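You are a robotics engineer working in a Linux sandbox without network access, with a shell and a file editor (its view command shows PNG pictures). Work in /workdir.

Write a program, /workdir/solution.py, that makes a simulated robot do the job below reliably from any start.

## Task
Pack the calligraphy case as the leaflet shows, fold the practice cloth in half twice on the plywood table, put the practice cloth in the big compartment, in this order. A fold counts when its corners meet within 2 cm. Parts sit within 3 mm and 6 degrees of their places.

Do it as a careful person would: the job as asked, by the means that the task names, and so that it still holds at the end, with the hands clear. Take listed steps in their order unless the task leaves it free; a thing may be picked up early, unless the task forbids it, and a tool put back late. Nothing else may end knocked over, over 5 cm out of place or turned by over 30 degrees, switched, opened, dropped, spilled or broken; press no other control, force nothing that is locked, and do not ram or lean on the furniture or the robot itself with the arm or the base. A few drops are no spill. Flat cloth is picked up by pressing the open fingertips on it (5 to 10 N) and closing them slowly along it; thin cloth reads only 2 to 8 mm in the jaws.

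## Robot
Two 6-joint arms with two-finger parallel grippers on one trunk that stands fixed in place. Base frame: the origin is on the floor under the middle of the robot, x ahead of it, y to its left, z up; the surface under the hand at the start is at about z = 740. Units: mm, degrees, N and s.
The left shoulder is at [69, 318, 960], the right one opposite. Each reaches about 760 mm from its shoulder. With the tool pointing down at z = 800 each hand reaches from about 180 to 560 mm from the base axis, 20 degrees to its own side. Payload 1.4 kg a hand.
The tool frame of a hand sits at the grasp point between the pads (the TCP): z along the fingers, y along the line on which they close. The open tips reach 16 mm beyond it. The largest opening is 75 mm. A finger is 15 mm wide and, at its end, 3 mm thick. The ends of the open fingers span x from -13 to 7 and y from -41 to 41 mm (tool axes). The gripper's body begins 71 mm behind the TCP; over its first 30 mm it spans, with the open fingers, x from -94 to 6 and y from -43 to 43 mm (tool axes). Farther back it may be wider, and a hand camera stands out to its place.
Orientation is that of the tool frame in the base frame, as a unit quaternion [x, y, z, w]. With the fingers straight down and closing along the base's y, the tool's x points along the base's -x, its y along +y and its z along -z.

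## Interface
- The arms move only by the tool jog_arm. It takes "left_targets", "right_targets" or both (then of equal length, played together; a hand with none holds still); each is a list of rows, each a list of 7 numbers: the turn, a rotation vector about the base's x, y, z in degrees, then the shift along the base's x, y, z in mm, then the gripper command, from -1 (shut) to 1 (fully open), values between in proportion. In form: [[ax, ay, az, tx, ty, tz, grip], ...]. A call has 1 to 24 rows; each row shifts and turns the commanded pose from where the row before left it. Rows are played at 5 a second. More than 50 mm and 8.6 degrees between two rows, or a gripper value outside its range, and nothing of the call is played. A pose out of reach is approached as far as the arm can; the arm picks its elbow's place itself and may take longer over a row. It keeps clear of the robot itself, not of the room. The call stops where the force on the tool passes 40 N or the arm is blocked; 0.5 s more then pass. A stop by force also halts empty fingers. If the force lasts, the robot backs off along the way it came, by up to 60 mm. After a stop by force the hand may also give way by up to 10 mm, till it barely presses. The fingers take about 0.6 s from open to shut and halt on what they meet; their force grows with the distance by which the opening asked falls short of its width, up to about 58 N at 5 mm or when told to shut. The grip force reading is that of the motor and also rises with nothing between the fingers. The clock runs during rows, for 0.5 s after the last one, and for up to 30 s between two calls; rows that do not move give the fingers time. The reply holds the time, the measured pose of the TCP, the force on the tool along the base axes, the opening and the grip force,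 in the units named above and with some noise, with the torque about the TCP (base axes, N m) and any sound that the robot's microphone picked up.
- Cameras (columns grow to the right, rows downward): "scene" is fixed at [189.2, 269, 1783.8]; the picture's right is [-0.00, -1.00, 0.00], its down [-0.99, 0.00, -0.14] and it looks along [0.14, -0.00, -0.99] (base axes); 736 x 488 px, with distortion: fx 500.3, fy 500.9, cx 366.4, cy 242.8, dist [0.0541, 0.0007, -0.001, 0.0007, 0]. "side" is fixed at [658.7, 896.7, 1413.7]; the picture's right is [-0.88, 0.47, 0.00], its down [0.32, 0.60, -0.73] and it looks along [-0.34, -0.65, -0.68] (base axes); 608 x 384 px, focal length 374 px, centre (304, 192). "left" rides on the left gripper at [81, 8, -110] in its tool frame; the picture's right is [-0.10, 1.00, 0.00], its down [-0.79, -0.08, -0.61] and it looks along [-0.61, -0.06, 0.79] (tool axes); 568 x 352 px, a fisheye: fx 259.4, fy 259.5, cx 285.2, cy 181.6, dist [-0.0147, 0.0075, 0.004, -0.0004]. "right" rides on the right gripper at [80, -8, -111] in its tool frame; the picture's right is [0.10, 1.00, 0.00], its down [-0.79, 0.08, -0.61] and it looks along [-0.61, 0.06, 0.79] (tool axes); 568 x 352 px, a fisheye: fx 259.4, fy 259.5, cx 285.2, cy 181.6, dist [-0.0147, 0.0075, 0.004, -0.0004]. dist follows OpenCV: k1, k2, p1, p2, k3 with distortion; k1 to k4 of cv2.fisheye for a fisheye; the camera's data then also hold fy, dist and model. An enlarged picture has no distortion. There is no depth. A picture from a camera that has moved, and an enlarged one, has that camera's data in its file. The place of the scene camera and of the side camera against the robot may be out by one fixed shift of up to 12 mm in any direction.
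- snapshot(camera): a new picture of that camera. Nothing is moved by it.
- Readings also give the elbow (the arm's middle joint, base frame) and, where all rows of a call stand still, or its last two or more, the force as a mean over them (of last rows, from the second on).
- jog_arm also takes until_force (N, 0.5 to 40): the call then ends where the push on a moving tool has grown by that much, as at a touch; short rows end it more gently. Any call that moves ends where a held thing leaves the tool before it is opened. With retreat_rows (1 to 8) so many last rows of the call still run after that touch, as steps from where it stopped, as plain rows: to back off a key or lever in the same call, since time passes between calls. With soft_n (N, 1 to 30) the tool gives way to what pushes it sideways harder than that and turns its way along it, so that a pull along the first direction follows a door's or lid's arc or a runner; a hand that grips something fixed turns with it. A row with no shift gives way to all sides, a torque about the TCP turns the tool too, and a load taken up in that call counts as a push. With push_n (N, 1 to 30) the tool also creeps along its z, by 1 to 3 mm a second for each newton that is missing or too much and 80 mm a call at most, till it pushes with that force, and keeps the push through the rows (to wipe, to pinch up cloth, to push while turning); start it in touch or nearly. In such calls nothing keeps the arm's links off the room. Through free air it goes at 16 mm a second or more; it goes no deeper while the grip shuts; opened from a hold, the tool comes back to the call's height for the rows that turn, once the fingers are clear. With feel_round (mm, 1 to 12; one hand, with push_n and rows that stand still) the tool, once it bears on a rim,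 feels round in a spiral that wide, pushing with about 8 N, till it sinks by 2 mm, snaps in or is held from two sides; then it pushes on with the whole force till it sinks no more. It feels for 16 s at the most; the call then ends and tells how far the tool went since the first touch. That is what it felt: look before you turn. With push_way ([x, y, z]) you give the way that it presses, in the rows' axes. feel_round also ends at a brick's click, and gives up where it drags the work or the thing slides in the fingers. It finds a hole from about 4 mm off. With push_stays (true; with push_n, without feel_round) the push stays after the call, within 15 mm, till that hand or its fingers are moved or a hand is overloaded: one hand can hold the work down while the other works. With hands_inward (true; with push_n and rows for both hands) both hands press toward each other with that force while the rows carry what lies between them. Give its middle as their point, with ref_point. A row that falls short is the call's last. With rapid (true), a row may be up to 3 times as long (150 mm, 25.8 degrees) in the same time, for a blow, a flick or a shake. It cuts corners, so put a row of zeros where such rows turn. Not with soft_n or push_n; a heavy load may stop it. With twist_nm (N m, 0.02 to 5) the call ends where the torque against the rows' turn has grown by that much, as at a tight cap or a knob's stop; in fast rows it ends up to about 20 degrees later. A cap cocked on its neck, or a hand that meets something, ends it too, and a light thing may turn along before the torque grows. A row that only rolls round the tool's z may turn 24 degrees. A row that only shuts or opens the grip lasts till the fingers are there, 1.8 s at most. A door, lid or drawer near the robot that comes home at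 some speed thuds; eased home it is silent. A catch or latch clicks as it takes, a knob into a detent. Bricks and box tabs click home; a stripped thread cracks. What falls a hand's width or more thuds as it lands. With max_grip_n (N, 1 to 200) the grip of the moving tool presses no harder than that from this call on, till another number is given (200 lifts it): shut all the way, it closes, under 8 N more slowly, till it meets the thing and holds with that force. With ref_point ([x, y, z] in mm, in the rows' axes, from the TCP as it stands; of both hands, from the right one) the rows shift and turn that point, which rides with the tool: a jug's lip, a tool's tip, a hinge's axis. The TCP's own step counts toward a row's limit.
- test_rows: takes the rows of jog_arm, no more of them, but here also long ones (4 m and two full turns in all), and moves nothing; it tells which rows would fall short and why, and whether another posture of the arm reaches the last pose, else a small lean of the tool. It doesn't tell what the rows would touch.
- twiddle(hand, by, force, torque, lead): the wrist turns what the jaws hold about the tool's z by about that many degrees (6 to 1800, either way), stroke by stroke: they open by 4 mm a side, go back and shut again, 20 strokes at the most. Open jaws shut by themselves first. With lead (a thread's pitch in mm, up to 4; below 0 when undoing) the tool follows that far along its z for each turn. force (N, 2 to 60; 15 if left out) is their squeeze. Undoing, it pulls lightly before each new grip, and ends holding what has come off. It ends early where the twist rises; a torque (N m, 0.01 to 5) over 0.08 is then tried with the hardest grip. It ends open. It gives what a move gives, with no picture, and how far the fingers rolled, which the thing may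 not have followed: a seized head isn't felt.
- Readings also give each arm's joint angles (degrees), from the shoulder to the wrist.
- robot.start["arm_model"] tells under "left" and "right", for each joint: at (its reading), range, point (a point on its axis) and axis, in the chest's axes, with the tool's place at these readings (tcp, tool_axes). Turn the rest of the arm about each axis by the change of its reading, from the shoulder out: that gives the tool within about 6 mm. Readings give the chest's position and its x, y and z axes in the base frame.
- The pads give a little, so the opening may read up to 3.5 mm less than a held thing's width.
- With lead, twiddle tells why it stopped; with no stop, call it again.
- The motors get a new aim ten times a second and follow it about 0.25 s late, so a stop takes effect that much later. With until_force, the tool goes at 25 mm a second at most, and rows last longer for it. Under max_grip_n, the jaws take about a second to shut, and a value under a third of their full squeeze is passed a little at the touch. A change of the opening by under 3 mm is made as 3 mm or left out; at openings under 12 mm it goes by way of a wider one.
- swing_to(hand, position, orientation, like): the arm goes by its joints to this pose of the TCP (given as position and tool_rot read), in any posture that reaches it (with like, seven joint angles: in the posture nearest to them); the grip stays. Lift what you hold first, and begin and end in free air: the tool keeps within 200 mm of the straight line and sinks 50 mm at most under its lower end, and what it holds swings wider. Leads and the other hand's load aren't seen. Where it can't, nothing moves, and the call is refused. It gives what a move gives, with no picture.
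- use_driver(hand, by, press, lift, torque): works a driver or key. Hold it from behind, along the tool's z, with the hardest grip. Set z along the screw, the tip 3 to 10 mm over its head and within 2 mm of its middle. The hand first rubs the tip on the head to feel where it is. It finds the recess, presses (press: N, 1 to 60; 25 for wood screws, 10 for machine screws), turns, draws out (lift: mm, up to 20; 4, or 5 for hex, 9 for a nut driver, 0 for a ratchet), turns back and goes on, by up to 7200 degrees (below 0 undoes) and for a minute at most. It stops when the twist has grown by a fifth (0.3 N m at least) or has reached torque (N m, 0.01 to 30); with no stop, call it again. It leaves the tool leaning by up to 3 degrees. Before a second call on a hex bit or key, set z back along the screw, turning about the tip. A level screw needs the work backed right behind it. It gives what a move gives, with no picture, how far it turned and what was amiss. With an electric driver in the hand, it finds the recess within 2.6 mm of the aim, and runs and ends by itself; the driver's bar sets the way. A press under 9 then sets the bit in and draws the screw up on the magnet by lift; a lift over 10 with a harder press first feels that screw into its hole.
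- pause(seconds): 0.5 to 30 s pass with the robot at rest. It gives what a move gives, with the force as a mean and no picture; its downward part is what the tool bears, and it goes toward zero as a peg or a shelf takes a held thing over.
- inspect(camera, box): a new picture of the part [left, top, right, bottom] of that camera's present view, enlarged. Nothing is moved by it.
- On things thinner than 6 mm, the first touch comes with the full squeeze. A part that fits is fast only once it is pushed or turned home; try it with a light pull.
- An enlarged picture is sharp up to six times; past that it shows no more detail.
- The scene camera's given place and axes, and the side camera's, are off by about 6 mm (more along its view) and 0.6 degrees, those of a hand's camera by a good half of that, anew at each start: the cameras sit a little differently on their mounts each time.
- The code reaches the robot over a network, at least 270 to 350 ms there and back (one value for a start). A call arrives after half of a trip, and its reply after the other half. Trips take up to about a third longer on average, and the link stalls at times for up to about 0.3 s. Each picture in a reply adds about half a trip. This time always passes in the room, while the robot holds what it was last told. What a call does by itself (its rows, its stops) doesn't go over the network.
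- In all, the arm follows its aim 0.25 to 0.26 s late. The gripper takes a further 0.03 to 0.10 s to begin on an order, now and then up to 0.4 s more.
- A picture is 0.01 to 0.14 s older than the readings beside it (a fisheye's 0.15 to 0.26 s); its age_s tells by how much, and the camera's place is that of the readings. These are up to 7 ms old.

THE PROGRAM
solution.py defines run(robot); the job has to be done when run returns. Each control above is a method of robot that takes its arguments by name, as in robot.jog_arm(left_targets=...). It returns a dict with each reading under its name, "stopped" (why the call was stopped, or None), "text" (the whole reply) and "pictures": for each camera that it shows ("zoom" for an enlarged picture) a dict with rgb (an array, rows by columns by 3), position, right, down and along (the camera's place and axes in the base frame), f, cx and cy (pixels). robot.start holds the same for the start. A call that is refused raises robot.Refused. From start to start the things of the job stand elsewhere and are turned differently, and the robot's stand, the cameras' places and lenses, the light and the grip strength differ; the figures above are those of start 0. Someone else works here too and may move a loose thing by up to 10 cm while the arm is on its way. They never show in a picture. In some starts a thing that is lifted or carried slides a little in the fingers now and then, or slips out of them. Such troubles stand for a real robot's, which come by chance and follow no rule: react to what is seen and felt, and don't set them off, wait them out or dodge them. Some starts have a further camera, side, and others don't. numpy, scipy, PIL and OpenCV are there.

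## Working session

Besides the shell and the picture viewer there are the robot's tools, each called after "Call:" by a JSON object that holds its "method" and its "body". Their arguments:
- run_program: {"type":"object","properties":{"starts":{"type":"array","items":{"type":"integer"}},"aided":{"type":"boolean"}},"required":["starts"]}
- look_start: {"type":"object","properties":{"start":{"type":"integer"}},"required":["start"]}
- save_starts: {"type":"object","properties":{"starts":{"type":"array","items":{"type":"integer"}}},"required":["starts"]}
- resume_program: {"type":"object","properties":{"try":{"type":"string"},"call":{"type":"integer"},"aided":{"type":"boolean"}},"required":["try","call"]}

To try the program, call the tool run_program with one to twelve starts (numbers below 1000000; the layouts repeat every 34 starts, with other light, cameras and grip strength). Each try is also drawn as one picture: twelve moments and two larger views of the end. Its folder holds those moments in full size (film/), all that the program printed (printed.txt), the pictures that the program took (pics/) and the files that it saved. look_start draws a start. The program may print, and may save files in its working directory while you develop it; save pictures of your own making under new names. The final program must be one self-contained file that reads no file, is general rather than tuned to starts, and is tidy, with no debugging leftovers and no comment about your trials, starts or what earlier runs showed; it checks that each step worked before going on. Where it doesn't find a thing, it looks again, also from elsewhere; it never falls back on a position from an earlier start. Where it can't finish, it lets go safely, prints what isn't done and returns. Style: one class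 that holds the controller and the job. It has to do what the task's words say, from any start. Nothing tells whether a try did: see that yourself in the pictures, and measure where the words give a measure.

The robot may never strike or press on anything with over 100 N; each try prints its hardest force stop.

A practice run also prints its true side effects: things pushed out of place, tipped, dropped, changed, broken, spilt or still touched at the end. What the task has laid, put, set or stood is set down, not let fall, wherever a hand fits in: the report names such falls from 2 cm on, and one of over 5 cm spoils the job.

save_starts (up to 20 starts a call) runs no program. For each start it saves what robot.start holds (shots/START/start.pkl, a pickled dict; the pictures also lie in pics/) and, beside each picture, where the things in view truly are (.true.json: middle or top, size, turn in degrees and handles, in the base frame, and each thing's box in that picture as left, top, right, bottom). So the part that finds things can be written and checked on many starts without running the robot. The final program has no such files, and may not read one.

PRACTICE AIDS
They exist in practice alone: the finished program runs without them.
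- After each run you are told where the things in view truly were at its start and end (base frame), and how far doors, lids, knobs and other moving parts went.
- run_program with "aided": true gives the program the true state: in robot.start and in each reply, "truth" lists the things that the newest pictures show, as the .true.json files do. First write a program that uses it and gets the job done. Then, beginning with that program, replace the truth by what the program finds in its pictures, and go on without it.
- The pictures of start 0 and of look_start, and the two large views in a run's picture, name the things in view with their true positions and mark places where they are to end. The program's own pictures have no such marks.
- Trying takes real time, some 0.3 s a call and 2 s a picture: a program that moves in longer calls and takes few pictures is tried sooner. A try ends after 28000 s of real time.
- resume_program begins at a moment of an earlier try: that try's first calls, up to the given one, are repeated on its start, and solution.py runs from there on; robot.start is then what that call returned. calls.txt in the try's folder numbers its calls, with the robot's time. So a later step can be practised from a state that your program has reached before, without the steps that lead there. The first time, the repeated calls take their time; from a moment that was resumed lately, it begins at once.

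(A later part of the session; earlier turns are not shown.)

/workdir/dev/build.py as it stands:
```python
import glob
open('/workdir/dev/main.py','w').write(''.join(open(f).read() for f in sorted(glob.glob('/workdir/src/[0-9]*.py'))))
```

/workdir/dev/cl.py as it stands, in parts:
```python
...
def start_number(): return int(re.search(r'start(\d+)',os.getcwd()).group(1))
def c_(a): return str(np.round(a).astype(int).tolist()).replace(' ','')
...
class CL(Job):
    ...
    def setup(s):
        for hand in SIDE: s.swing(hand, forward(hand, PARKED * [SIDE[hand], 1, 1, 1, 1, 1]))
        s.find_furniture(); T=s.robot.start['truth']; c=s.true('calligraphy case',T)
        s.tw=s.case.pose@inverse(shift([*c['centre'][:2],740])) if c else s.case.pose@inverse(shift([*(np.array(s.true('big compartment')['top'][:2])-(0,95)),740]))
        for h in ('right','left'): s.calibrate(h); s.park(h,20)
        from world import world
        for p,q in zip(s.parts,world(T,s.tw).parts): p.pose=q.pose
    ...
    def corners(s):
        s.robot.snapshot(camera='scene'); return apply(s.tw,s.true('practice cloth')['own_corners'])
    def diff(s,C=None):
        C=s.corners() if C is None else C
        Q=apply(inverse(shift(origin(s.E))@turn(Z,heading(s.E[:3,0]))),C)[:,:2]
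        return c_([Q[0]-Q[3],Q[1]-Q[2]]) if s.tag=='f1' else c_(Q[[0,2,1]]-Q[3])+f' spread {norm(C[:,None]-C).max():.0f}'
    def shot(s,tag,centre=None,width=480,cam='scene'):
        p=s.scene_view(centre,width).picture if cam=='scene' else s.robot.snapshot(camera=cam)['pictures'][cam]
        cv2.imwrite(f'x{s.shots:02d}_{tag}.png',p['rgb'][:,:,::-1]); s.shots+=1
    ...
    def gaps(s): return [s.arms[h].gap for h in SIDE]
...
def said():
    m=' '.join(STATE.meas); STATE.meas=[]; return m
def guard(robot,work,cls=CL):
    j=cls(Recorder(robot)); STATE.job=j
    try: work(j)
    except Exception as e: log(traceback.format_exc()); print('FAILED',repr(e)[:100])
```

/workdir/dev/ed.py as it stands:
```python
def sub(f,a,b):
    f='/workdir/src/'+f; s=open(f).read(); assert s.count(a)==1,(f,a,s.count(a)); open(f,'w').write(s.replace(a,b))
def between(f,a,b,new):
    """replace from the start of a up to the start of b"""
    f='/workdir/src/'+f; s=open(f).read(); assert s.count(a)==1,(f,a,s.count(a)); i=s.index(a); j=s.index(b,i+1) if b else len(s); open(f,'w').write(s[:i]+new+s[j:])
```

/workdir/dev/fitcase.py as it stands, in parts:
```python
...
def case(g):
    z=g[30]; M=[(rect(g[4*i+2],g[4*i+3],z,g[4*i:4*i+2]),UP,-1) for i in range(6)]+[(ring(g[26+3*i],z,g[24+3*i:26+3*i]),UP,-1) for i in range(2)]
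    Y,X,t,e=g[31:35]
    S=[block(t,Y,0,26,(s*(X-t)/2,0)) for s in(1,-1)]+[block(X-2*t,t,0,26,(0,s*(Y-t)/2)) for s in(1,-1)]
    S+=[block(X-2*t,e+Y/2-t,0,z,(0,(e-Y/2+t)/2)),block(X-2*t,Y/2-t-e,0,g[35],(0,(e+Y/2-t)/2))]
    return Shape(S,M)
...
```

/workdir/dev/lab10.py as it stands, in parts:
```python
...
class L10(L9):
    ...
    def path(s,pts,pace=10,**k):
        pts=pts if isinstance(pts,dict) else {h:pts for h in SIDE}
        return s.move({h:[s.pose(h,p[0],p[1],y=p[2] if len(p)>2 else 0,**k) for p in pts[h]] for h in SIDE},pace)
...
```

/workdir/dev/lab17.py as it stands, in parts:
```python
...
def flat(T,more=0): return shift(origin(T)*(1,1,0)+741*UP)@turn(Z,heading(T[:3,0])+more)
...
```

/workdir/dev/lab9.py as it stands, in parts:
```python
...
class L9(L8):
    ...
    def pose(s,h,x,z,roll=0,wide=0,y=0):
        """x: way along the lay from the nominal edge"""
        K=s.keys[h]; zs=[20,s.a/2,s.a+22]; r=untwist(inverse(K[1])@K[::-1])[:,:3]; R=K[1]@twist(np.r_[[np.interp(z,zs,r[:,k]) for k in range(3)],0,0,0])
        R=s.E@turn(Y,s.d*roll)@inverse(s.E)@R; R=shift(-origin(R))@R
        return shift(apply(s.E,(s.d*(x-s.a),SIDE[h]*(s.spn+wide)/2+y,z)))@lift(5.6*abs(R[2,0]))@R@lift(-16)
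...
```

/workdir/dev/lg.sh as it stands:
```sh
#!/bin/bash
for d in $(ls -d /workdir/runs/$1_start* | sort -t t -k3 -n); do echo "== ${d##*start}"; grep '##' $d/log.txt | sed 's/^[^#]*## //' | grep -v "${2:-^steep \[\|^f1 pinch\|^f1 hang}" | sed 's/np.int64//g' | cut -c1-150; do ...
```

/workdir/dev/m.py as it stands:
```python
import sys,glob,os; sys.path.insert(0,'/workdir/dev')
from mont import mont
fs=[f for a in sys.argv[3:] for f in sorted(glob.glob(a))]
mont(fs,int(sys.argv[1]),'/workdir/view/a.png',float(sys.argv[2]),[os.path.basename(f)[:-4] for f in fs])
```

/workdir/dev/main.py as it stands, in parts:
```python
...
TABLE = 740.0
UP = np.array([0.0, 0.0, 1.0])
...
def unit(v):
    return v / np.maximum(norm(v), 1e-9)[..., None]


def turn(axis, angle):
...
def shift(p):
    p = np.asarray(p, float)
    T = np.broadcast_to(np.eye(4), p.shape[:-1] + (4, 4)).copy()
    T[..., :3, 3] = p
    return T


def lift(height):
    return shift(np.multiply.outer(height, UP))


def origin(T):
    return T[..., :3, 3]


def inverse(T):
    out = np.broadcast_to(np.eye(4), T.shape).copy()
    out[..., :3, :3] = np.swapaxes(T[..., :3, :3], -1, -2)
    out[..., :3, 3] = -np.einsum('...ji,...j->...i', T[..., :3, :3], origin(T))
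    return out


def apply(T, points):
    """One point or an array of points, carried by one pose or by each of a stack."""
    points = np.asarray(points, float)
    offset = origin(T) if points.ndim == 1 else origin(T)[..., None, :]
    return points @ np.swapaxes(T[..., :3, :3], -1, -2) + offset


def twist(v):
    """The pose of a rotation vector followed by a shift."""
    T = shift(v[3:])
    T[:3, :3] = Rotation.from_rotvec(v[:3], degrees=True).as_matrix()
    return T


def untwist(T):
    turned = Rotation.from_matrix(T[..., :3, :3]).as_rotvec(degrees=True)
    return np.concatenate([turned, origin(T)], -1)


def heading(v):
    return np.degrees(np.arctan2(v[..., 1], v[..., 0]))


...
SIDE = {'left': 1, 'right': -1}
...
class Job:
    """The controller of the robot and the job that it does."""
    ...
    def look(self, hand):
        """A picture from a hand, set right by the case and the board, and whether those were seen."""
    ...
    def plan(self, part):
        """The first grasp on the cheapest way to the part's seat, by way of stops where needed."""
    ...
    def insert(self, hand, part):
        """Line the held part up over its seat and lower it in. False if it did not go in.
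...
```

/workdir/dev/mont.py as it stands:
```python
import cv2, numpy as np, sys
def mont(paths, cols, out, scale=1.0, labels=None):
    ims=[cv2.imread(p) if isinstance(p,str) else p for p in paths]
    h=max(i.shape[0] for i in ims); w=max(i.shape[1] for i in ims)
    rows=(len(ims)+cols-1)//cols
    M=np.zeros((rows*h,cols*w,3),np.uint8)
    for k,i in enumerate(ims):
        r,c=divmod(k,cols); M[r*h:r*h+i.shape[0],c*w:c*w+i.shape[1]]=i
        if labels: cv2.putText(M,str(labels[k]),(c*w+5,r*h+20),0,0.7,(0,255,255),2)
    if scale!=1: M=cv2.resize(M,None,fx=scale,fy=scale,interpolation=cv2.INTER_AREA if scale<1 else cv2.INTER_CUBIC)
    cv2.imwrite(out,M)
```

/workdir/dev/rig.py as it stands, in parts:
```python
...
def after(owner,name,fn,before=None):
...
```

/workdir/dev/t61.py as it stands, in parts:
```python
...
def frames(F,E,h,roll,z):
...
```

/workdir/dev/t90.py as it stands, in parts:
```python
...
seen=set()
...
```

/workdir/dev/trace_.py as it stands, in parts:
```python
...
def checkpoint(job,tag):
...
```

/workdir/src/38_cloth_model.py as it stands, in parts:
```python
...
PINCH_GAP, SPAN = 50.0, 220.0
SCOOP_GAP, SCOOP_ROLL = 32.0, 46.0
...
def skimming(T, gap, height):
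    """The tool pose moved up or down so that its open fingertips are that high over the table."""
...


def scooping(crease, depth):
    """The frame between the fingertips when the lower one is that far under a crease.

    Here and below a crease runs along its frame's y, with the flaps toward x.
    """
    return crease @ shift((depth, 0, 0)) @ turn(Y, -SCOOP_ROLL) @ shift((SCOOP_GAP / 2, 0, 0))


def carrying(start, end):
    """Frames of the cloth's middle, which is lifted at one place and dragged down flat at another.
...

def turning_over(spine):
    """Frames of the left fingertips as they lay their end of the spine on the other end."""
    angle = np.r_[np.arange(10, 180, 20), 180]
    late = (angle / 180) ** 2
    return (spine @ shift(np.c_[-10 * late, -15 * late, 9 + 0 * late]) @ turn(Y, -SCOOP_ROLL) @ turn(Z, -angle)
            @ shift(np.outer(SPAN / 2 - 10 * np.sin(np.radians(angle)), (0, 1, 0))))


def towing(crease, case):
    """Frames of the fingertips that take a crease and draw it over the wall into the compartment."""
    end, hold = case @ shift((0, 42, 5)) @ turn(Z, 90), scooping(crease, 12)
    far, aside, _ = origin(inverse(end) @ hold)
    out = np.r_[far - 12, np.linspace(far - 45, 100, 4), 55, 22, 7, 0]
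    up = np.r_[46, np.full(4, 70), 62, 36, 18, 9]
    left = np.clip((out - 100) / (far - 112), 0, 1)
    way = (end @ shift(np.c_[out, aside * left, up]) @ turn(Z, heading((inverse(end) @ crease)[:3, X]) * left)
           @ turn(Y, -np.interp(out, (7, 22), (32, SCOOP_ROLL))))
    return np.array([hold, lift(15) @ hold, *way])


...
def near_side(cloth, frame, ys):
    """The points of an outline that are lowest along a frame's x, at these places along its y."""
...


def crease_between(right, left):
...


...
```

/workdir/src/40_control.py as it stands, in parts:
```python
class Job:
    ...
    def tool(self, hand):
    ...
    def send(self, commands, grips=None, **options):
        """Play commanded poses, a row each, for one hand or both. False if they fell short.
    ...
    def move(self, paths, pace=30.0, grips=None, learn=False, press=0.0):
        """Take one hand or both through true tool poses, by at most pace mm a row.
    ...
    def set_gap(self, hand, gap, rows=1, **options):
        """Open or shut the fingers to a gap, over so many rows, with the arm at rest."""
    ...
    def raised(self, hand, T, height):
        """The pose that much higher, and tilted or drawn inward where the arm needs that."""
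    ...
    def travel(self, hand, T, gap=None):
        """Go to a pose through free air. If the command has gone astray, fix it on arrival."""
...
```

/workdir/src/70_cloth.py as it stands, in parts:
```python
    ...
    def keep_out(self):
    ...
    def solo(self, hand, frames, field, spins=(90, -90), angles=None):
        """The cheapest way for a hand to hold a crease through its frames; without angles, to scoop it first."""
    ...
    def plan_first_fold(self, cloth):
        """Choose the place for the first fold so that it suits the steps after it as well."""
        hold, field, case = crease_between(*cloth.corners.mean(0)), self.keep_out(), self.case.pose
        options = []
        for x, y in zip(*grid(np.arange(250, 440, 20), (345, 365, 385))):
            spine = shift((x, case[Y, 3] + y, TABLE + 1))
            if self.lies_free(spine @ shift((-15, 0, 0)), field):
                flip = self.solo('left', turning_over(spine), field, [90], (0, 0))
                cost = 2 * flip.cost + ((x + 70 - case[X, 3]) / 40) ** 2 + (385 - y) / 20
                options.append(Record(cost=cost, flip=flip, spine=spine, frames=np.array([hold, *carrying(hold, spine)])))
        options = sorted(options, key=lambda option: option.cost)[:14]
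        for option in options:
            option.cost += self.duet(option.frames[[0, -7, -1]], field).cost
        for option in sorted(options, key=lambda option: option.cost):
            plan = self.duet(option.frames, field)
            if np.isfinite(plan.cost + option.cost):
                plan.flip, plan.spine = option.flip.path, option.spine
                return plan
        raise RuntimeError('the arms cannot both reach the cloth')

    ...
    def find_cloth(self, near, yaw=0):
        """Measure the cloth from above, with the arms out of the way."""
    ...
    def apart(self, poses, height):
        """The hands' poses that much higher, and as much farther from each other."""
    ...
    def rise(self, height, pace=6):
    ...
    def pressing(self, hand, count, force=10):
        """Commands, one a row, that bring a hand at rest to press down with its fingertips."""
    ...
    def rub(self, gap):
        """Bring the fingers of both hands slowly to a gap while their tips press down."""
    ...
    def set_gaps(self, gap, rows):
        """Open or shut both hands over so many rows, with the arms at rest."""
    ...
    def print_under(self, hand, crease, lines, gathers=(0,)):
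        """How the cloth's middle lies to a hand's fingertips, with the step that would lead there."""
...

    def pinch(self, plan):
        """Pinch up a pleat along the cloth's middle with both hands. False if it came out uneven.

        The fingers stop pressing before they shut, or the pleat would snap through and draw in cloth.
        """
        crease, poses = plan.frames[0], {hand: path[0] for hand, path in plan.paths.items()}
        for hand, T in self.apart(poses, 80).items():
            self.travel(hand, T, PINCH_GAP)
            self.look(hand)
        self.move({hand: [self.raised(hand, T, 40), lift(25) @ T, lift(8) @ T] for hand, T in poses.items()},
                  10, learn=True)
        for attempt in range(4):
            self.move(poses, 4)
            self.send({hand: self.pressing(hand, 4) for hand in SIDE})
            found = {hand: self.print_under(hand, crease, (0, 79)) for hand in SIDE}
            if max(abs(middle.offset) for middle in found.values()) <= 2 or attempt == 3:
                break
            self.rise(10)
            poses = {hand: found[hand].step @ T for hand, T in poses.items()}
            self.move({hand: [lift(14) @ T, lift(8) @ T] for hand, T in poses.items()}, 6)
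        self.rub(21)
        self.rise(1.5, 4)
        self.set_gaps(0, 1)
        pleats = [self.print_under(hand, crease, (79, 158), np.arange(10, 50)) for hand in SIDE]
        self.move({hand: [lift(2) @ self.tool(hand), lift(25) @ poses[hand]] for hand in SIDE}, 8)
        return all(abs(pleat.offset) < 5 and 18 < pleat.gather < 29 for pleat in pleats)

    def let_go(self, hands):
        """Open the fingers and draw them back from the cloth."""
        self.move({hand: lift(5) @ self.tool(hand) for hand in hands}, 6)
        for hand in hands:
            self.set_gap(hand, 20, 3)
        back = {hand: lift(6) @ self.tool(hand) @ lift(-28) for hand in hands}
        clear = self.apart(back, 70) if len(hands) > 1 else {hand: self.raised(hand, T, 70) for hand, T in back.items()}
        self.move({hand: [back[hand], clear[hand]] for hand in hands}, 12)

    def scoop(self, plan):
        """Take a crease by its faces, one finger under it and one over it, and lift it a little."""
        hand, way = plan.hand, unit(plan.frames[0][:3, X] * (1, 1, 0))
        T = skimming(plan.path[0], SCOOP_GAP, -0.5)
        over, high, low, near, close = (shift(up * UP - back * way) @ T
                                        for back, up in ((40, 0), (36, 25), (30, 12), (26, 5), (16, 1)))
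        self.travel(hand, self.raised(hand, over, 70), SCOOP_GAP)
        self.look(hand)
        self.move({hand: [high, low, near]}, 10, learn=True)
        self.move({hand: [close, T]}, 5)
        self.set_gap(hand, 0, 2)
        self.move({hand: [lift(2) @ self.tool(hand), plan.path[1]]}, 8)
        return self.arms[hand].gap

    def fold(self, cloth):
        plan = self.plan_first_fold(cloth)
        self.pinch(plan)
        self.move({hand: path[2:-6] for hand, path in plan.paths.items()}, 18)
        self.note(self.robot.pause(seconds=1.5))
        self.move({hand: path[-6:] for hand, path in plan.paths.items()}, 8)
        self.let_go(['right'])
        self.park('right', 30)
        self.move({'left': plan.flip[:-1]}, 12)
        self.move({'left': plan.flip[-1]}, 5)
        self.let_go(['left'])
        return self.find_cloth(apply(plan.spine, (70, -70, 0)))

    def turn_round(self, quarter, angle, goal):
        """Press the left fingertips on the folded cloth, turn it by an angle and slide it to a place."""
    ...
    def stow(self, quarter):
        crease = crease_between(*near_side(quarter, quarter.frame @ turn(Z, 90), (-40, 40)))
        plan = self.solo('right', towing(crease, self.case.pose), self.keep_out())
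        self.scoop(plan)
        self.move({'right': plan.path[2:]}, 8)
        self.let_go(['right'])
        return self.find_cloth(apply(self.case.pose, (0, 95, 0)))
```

View /workdir/view/a.png

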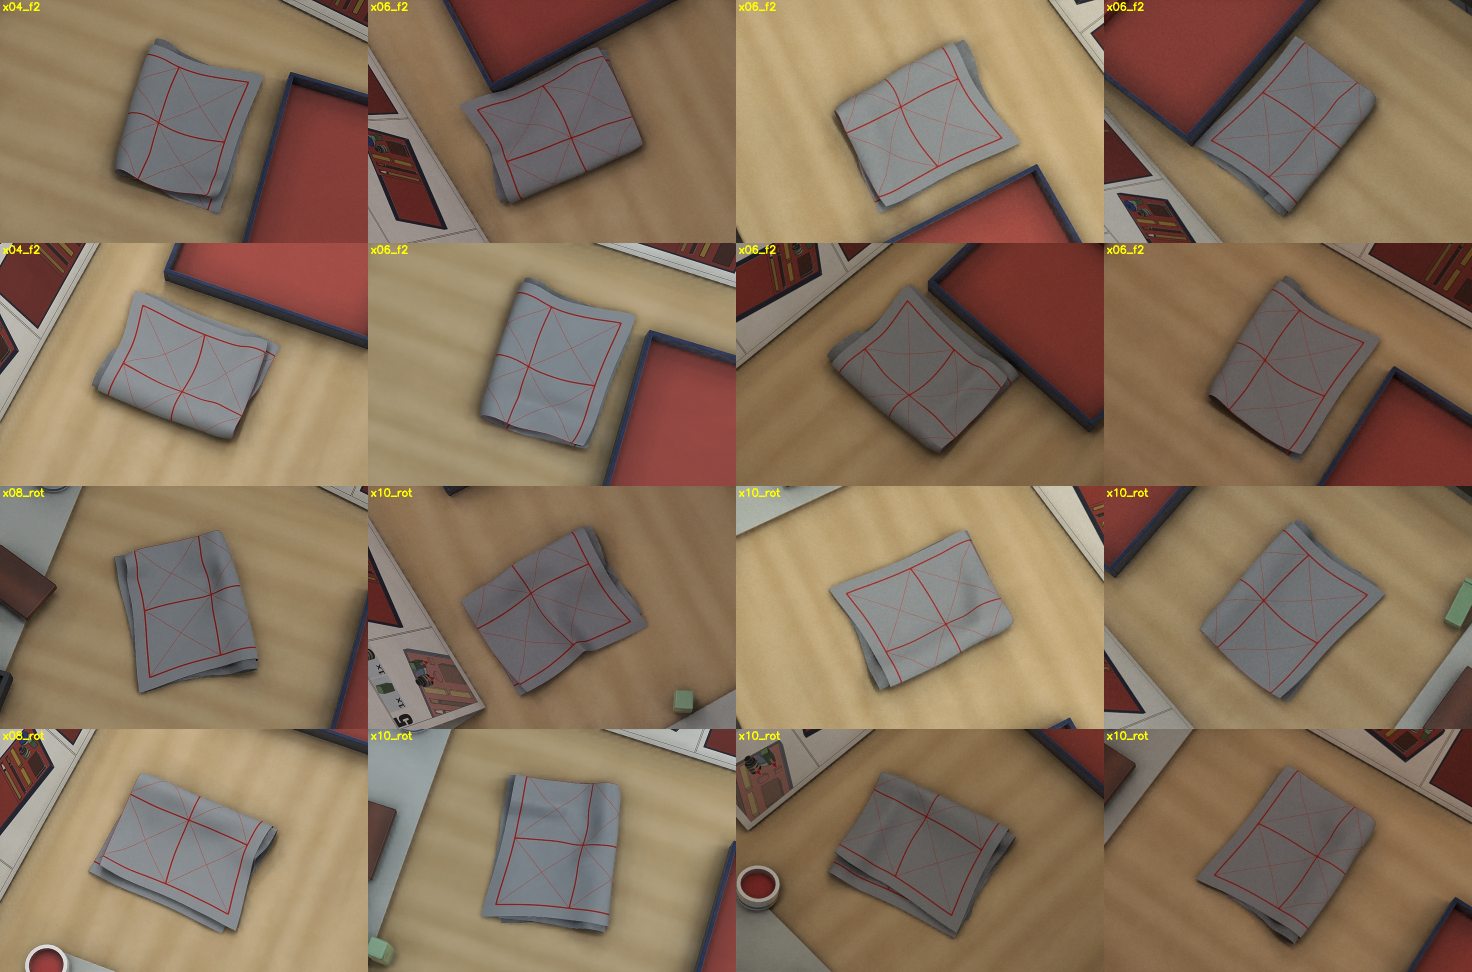

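```bash
cd /workdir
grep -h "tip z" runs/045_start*/log.txt | sed 's/.*tip z//' | tr '\n' ' '; ls -d runs/045_start* | tr '\n' ' '; echo; dev/lg.sh 043 xxx | grep hang; python dev/m.py 4 0.65 'runs/045_start9/x*inin.png' 'runs/045_start9/x*inshut.png' 'runs/045_start42/x*inin.png' 'runs/045_start42/x*inshut.png' 'runs/045_start129/x*inin.png' 'runs/045_start129/x*inshut.png' 'runs/045_start3/x*inin.png' 'runs/045_start3/x*inshut.png' 'runs/045_start41/x*inin.png' 'runs/045_start41/x*inshut.png' 'runs/045_start85/x*inin.png' 'runs/045_start85/x*inshut.png'
```

```text
 2.4  2.2  2.3  3.7  2.5  1.8  3.6  2.2 runs/045_start129 runs/045_start130 runs/045_start3 runs/045_start41 runs/045_start42 runs/045_start81 runs/045_start85 runs/045_start9 
  hang [160,155,146,147] [[-22,5],[-9,6]] laid [[3,7],[3,6]]
  hang [159,161,154,145] [[-30,3],[-1,3]] laid [[3,4],[-1,4]]
  hang [156,157,151,143] [[-19,2],[-13,2]] laid [[0,5],[0,4]]
  hang [160,159,154,148] [[-23,3],[-23,2]] laid [[6,2],[-3,2]]
  hang [161,162,156,146] [[-23,3],[0,3]] laid [[5,2],[-1,2]]
  hang [161,157,151,152] [[-19,6],[-7,5]] laid [[4,3],[-1,4]]
  hang [159,160,157,145] [[-24,0],[-26,-1]] laid [[2,4],[-1,3]]
  hang [159,157,148,146] [[-22,5],[-25,5]] laid [[1,4],[-1,4]]
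```

View /workdir/view/a.png

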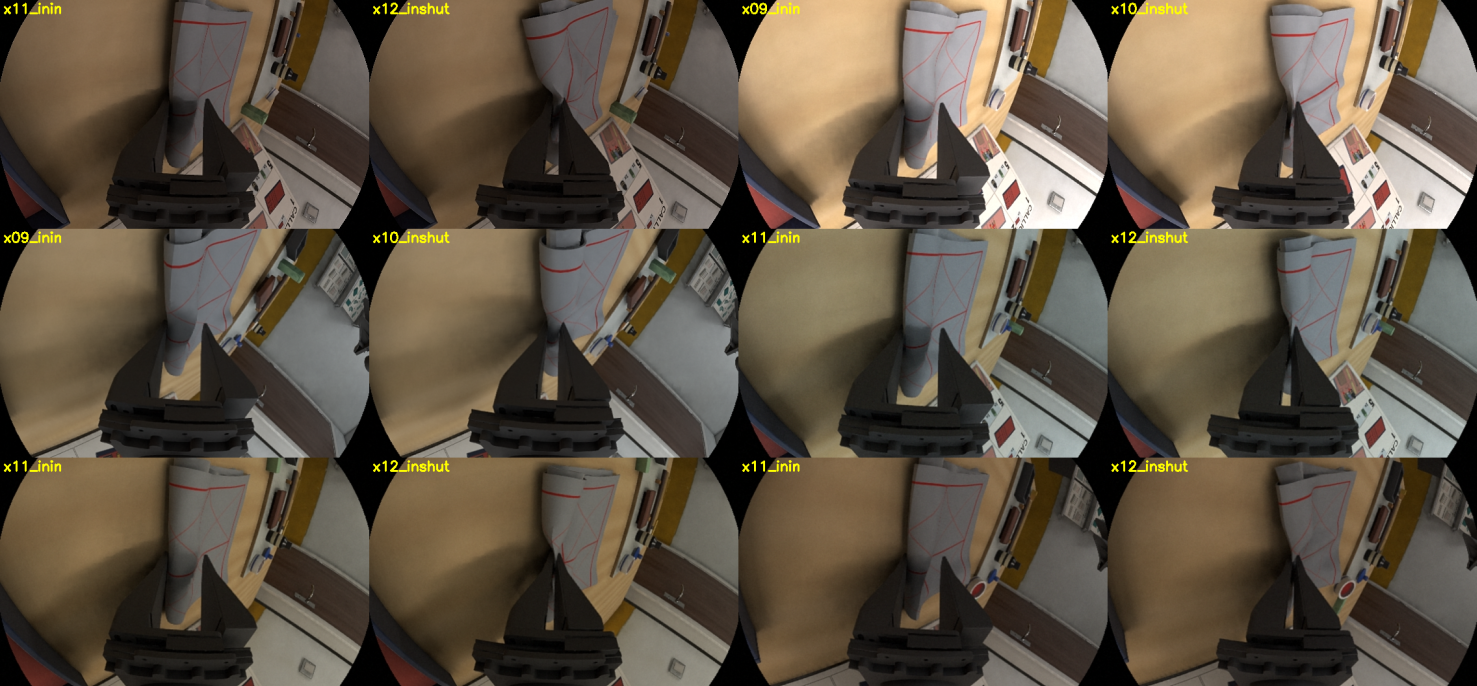

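```bash
cd /workdir && python - <<'EOF'
import sys; sys.path.insert(0,'dev')
from ed import *
between('38_cloth_model.py','def scooping','def turning_over','''def scooping(crease, depth, roll, gap):
    """The frame between the fingertips when the lower one is that far under a crease.

    Here and below a crease runs along its frame's y, with the flaps toward x.
    """
    return crease @ shift((depth, 0, 0)) @ turn(Y, -roll) @ shift((gap / 2, 0, 0))


def laying(spine):
    """Frames of the hanging cloth's middle as it is dragged down flat.

    The flaps touch down in a nearly level sweep: a flap that is lowered onto its edge curls under.
    """
    out, up = (250, 250, 195, 160, 95, 42, 25, 0), (176, 166, 150, 128, 75, 24, 8, 5)
    return spine @ shift(np.c_[out, np.zeros(8), up]) @ turn(Y, -40)


def hoisting(start, end):
    """Frames of the cloth's middle as it is pinched, lifted till it hangs free and brought to a frame."""
    top, steps = lift(186) @ start, np.linspace(0, 1, 5)[:-1]
    across = shift(np.outer(steps, origin(end - top))) @ top @ [twist(k * untwist(inverse(top) @ end) * (1, 1, 1, 0, 0, 0)) for k in steps]
    return np.array([start, lift(25) @ start, lift(75) @ start, *across])


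''')
sub('38_cloth_model.py','def towing(crease, case):','def towing(crease, case, depth=12, roll=SCOOP_ROLL, gap=SCOOP_GAP):')
sub('38_cloth_model.py','scooping(crease, 12)','scooping(crease, depth, roll, gap)')
sub('38_cloth_model.py','(32, SCOOP_ROLL))))','(32, roll))))')
sub('70_cloth.py','frames=np.array([hold, *carrying(hold, spine)])))','frames=np.array([*hoisting(hold, laying(spine)[0]), *laying(spine)])))')
sub('70_cloth.py','option.frames[[0, -7, -1]]','option.frames[[0, -8, -1]]')
sub('70_cloth.py','path[2:-6]','path[2:-7]')
sub('70_cloth.py','path[-6:]','path[-7:]')
between('70_cloth.py','    def pinch(self, plan):','    def let_go','''    def straddle(self, crease, poses):
        """Press both hands' open fingertips down about the cloth's middle line, and give their poses."""
        for attempt in range(4):
            self.move({hand: [lift(14) @ T, lift(8) @ T] for hand, T in poses.items()}, 6)
            self.move(poses, 4)
            self.send({hand: self.pressing(hand, 4) for hand in SIDE})
            found = {hand: self.print_under(hand, crease, (0, 79)) for hand in SIDE}
            if max(abs(middle.offset) for middle in found.values()) <= 2.5 or attempt == 3:
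                return poses
            self.rise(10)
            poses = {hand: found[hand].step @ T for hand, T in poses.items()}

    def pinch(self, plan):
        """Pinch up an even pleat along the cloth's middle with both hands. False if that fails.

        The fingers stop pressing before they shut, or the pleat would snap through and draw in cloth.
        """
        crease, poses = plan.frames[0], {hand: path[0] for hand, path in plan.paths.items()}
        for hand, T in self.apart(poses, 80).items():
            self.travel(hand, T, PINCH_GAP)
            self.look(hand)
        self.move({hand: [self.raised(hand, T, 40), lift(20) @ T] for hand, T in poses.items()}, 10, learn=True)
        for attempt in range(3):
            poses = self.straddle(crease, poses)
            self.rub(21)
            self.rise(1.5, 4)
            self.set_gaps(0, 1)
            pleats = [self.print_under(hand, crease, (79, 158), np.arange(10, 50)) for hand in SIDE]
            if all(abs(pleat.offset) < 5 and 18 < pleat.gather < 29 for pleat in pleats) and attempt >= self.forced:
                self.move({hand: [lift(2) @ self.tool(hand), lift(25) @ poses[hand]] for hand in SIDE}, 8)
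                return True
            self.set_gaps(21, 2)
            self.rub(75)
            self.rise(12)
            self.set_gaps(PINCH_GAP, 2)
        return False

''')
between('70_cloth.py','    def scoop(self, plan):','    def fold(','''    def scoop(self, plan, gap=SCOOP_GAP, rows=2, skim=-0.5):
        """Take a crease by its faces, one finger under it and one over it."""
        hand, way = plan.hand, unit(plan.frames[0][:3, X] * (1, 1, 0))
        T = skimming(plan.path[0], gap, skim)
        over, high, low, near, close = (shift(up * UP - back * way) @ T
                                        for back, up in ((40, 0), (36, 25), (30, 12), (26, 5), (16, 1)))
        self.travel(hand, self.raised(hand, over, 70), gap)
        self.look(hand)
        self.move({hand: [high, low, near]}, 10, learn=True)
        self.move({hand: [close, T]}, 5)
        self.set_gap(hand, 0, rows)
        return self.arms[hand].gap

''')
sub('70_cloth.py','''        self.scoop(plan)
        self.move({'right': plan.path[2:]}, 8)''','''        self.scoop(plan)
        self.move({'right': [lift(2) @ self.tool('right'), *plan.path[1:]]}, 8)''')
EOF
cat > dev/lab24.py <<'EOF'
from cl import *
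def pin(r,s,plan): s.E=plan.frames[-1]; log('##','f1 pinch',r,' '.join(m.split('(')[0] for m in STATE.meas if 'g0(' not in m),s.gaps()); said()
after(Job,'pinch',pin)
class L24(CL):
    forced=0; force=5; pace=24; spins=(-90,-75,-105,-120,-60,-135)
    def state(s,c,tag):
        log('##',tag,s.diff(),'size',c_(c.size),'at',c_(origin(c.frame)[:2]),'%.0f'%heading(c.frame[:3,0])); s.shot(tag,origin(c.frame),420)
    def let_go(s,hands):
        if hands==['right'] and s.tag=='f1': log('## f1',s.diff()); s.tag='f2'
        Job.let_go(s,hands)
    def note(s,r):
        Job.note(s,r)
        if s.tag=='f1' and s.arms['left'].grip<-.9 and 'mean' in r['text'] and s.tool('left')[2,3]>890 and not getattr(s,'hung',0):
            s.hung=1; H=s.corners(); log('## hang',c_(H[:,2]-TABLE),s.diff(H))
        return r
def folded(j):
    j.setup()
    q=j.fold(j.find_cloth(origin(j.case.pose)+(16,359,0))); j.state(q,'f2'); j.tag='rot'
    goal=origin(q.frame).copy(); goal[1]=j.case.pose[1,3]+395; j.E=j.E@turn(Z,180)
    q=j.turn_round(q,180,goal); j.state(q,'rot'); j.tag='in'; checkpoint(j,'turned'); return q
def probe(j,q,side,depth,roll,gap,rows,skim,go=False):
    crease=crease_between(*near_side(q,q.frame@turn(Z,90),(side-40,side+40))); p=j.solo('right',towing(crease,j.case.pose@shift((-side,0,0)),depth,roll,gap),j.keep_out())
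    if not np.isfinite(p.cost): log('## no plan',roll,gap); return q
    g=j.scoop(p,gap,rows,skim); T=j.tool('right'); j.shot('shut',cam='right')
    if go and g<5.5:
        j.move({'right':[lift(2)@T,*p.path[1:]]},8); j.let_go(['right']); e=j.find_cloth(apply(j.case.pose,(0,95,0))); log('## tow',side,depth,roll,gap,rows,skim,'gap',g); j.state(e,'in'); return None
    j.set_gap('right',gap,3); back=shift(-30*crease[:3,0])@lift(3)@T; j.move({'right':[back,j.raised('right',back,70)]},10)
    q=j.find_cloth(origin(q.frame)); log('## probe',side,depth,roll,gap,rows,skim,'gap',g,j.diff()); return q
EOF
cat > solution.py <<'EOF'
import sys; sys.path.insert(0,'/workdir/dev')
from lab24 import *
SET=[(12,46,32,2,-.5),(6,46,32,2,-.5),(12,55,32,2,-.5),(12,46,32,2,3),(18,46,40,2,-.5),(12,46,24,2,-.5),(12,46,32,8,-.5),(6,55,26,2,1)]
def work(j):
    n=start_number()//34%8; j.forced=n%2; q=folded(j)
    for k in range(8):
        q=probe(j,q,0,*SET[(n+k)%8],go=k>=4)
        if q is None: break
def run(robot): guard(robot,work,L24)
EOF
python dev/build.py && python -c "import solution" && cd dev && python t90.py 0 | head -3
```

```text
1 398 -290 c15 at [370,385] [[-10, -10], [15, 15]] flip [0, 0, 0, 0] tow 0 [0, 0, 0] 2
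5 448 -140 c37 at [370,385] [[0, -5], [25, 20]] flip [0, 0, 0, 0] tow 0 [0, 0, 0] 3
7 348 -90 c34 at [330,385] [[-5, -10], [20, 15]] flip [0, 0, 0, 0] tow 0 [0, 0, 0] 2Exception ignored on flushing sys.stdout:
BrokenPipeError: [Errno 32] Broken pipe
```

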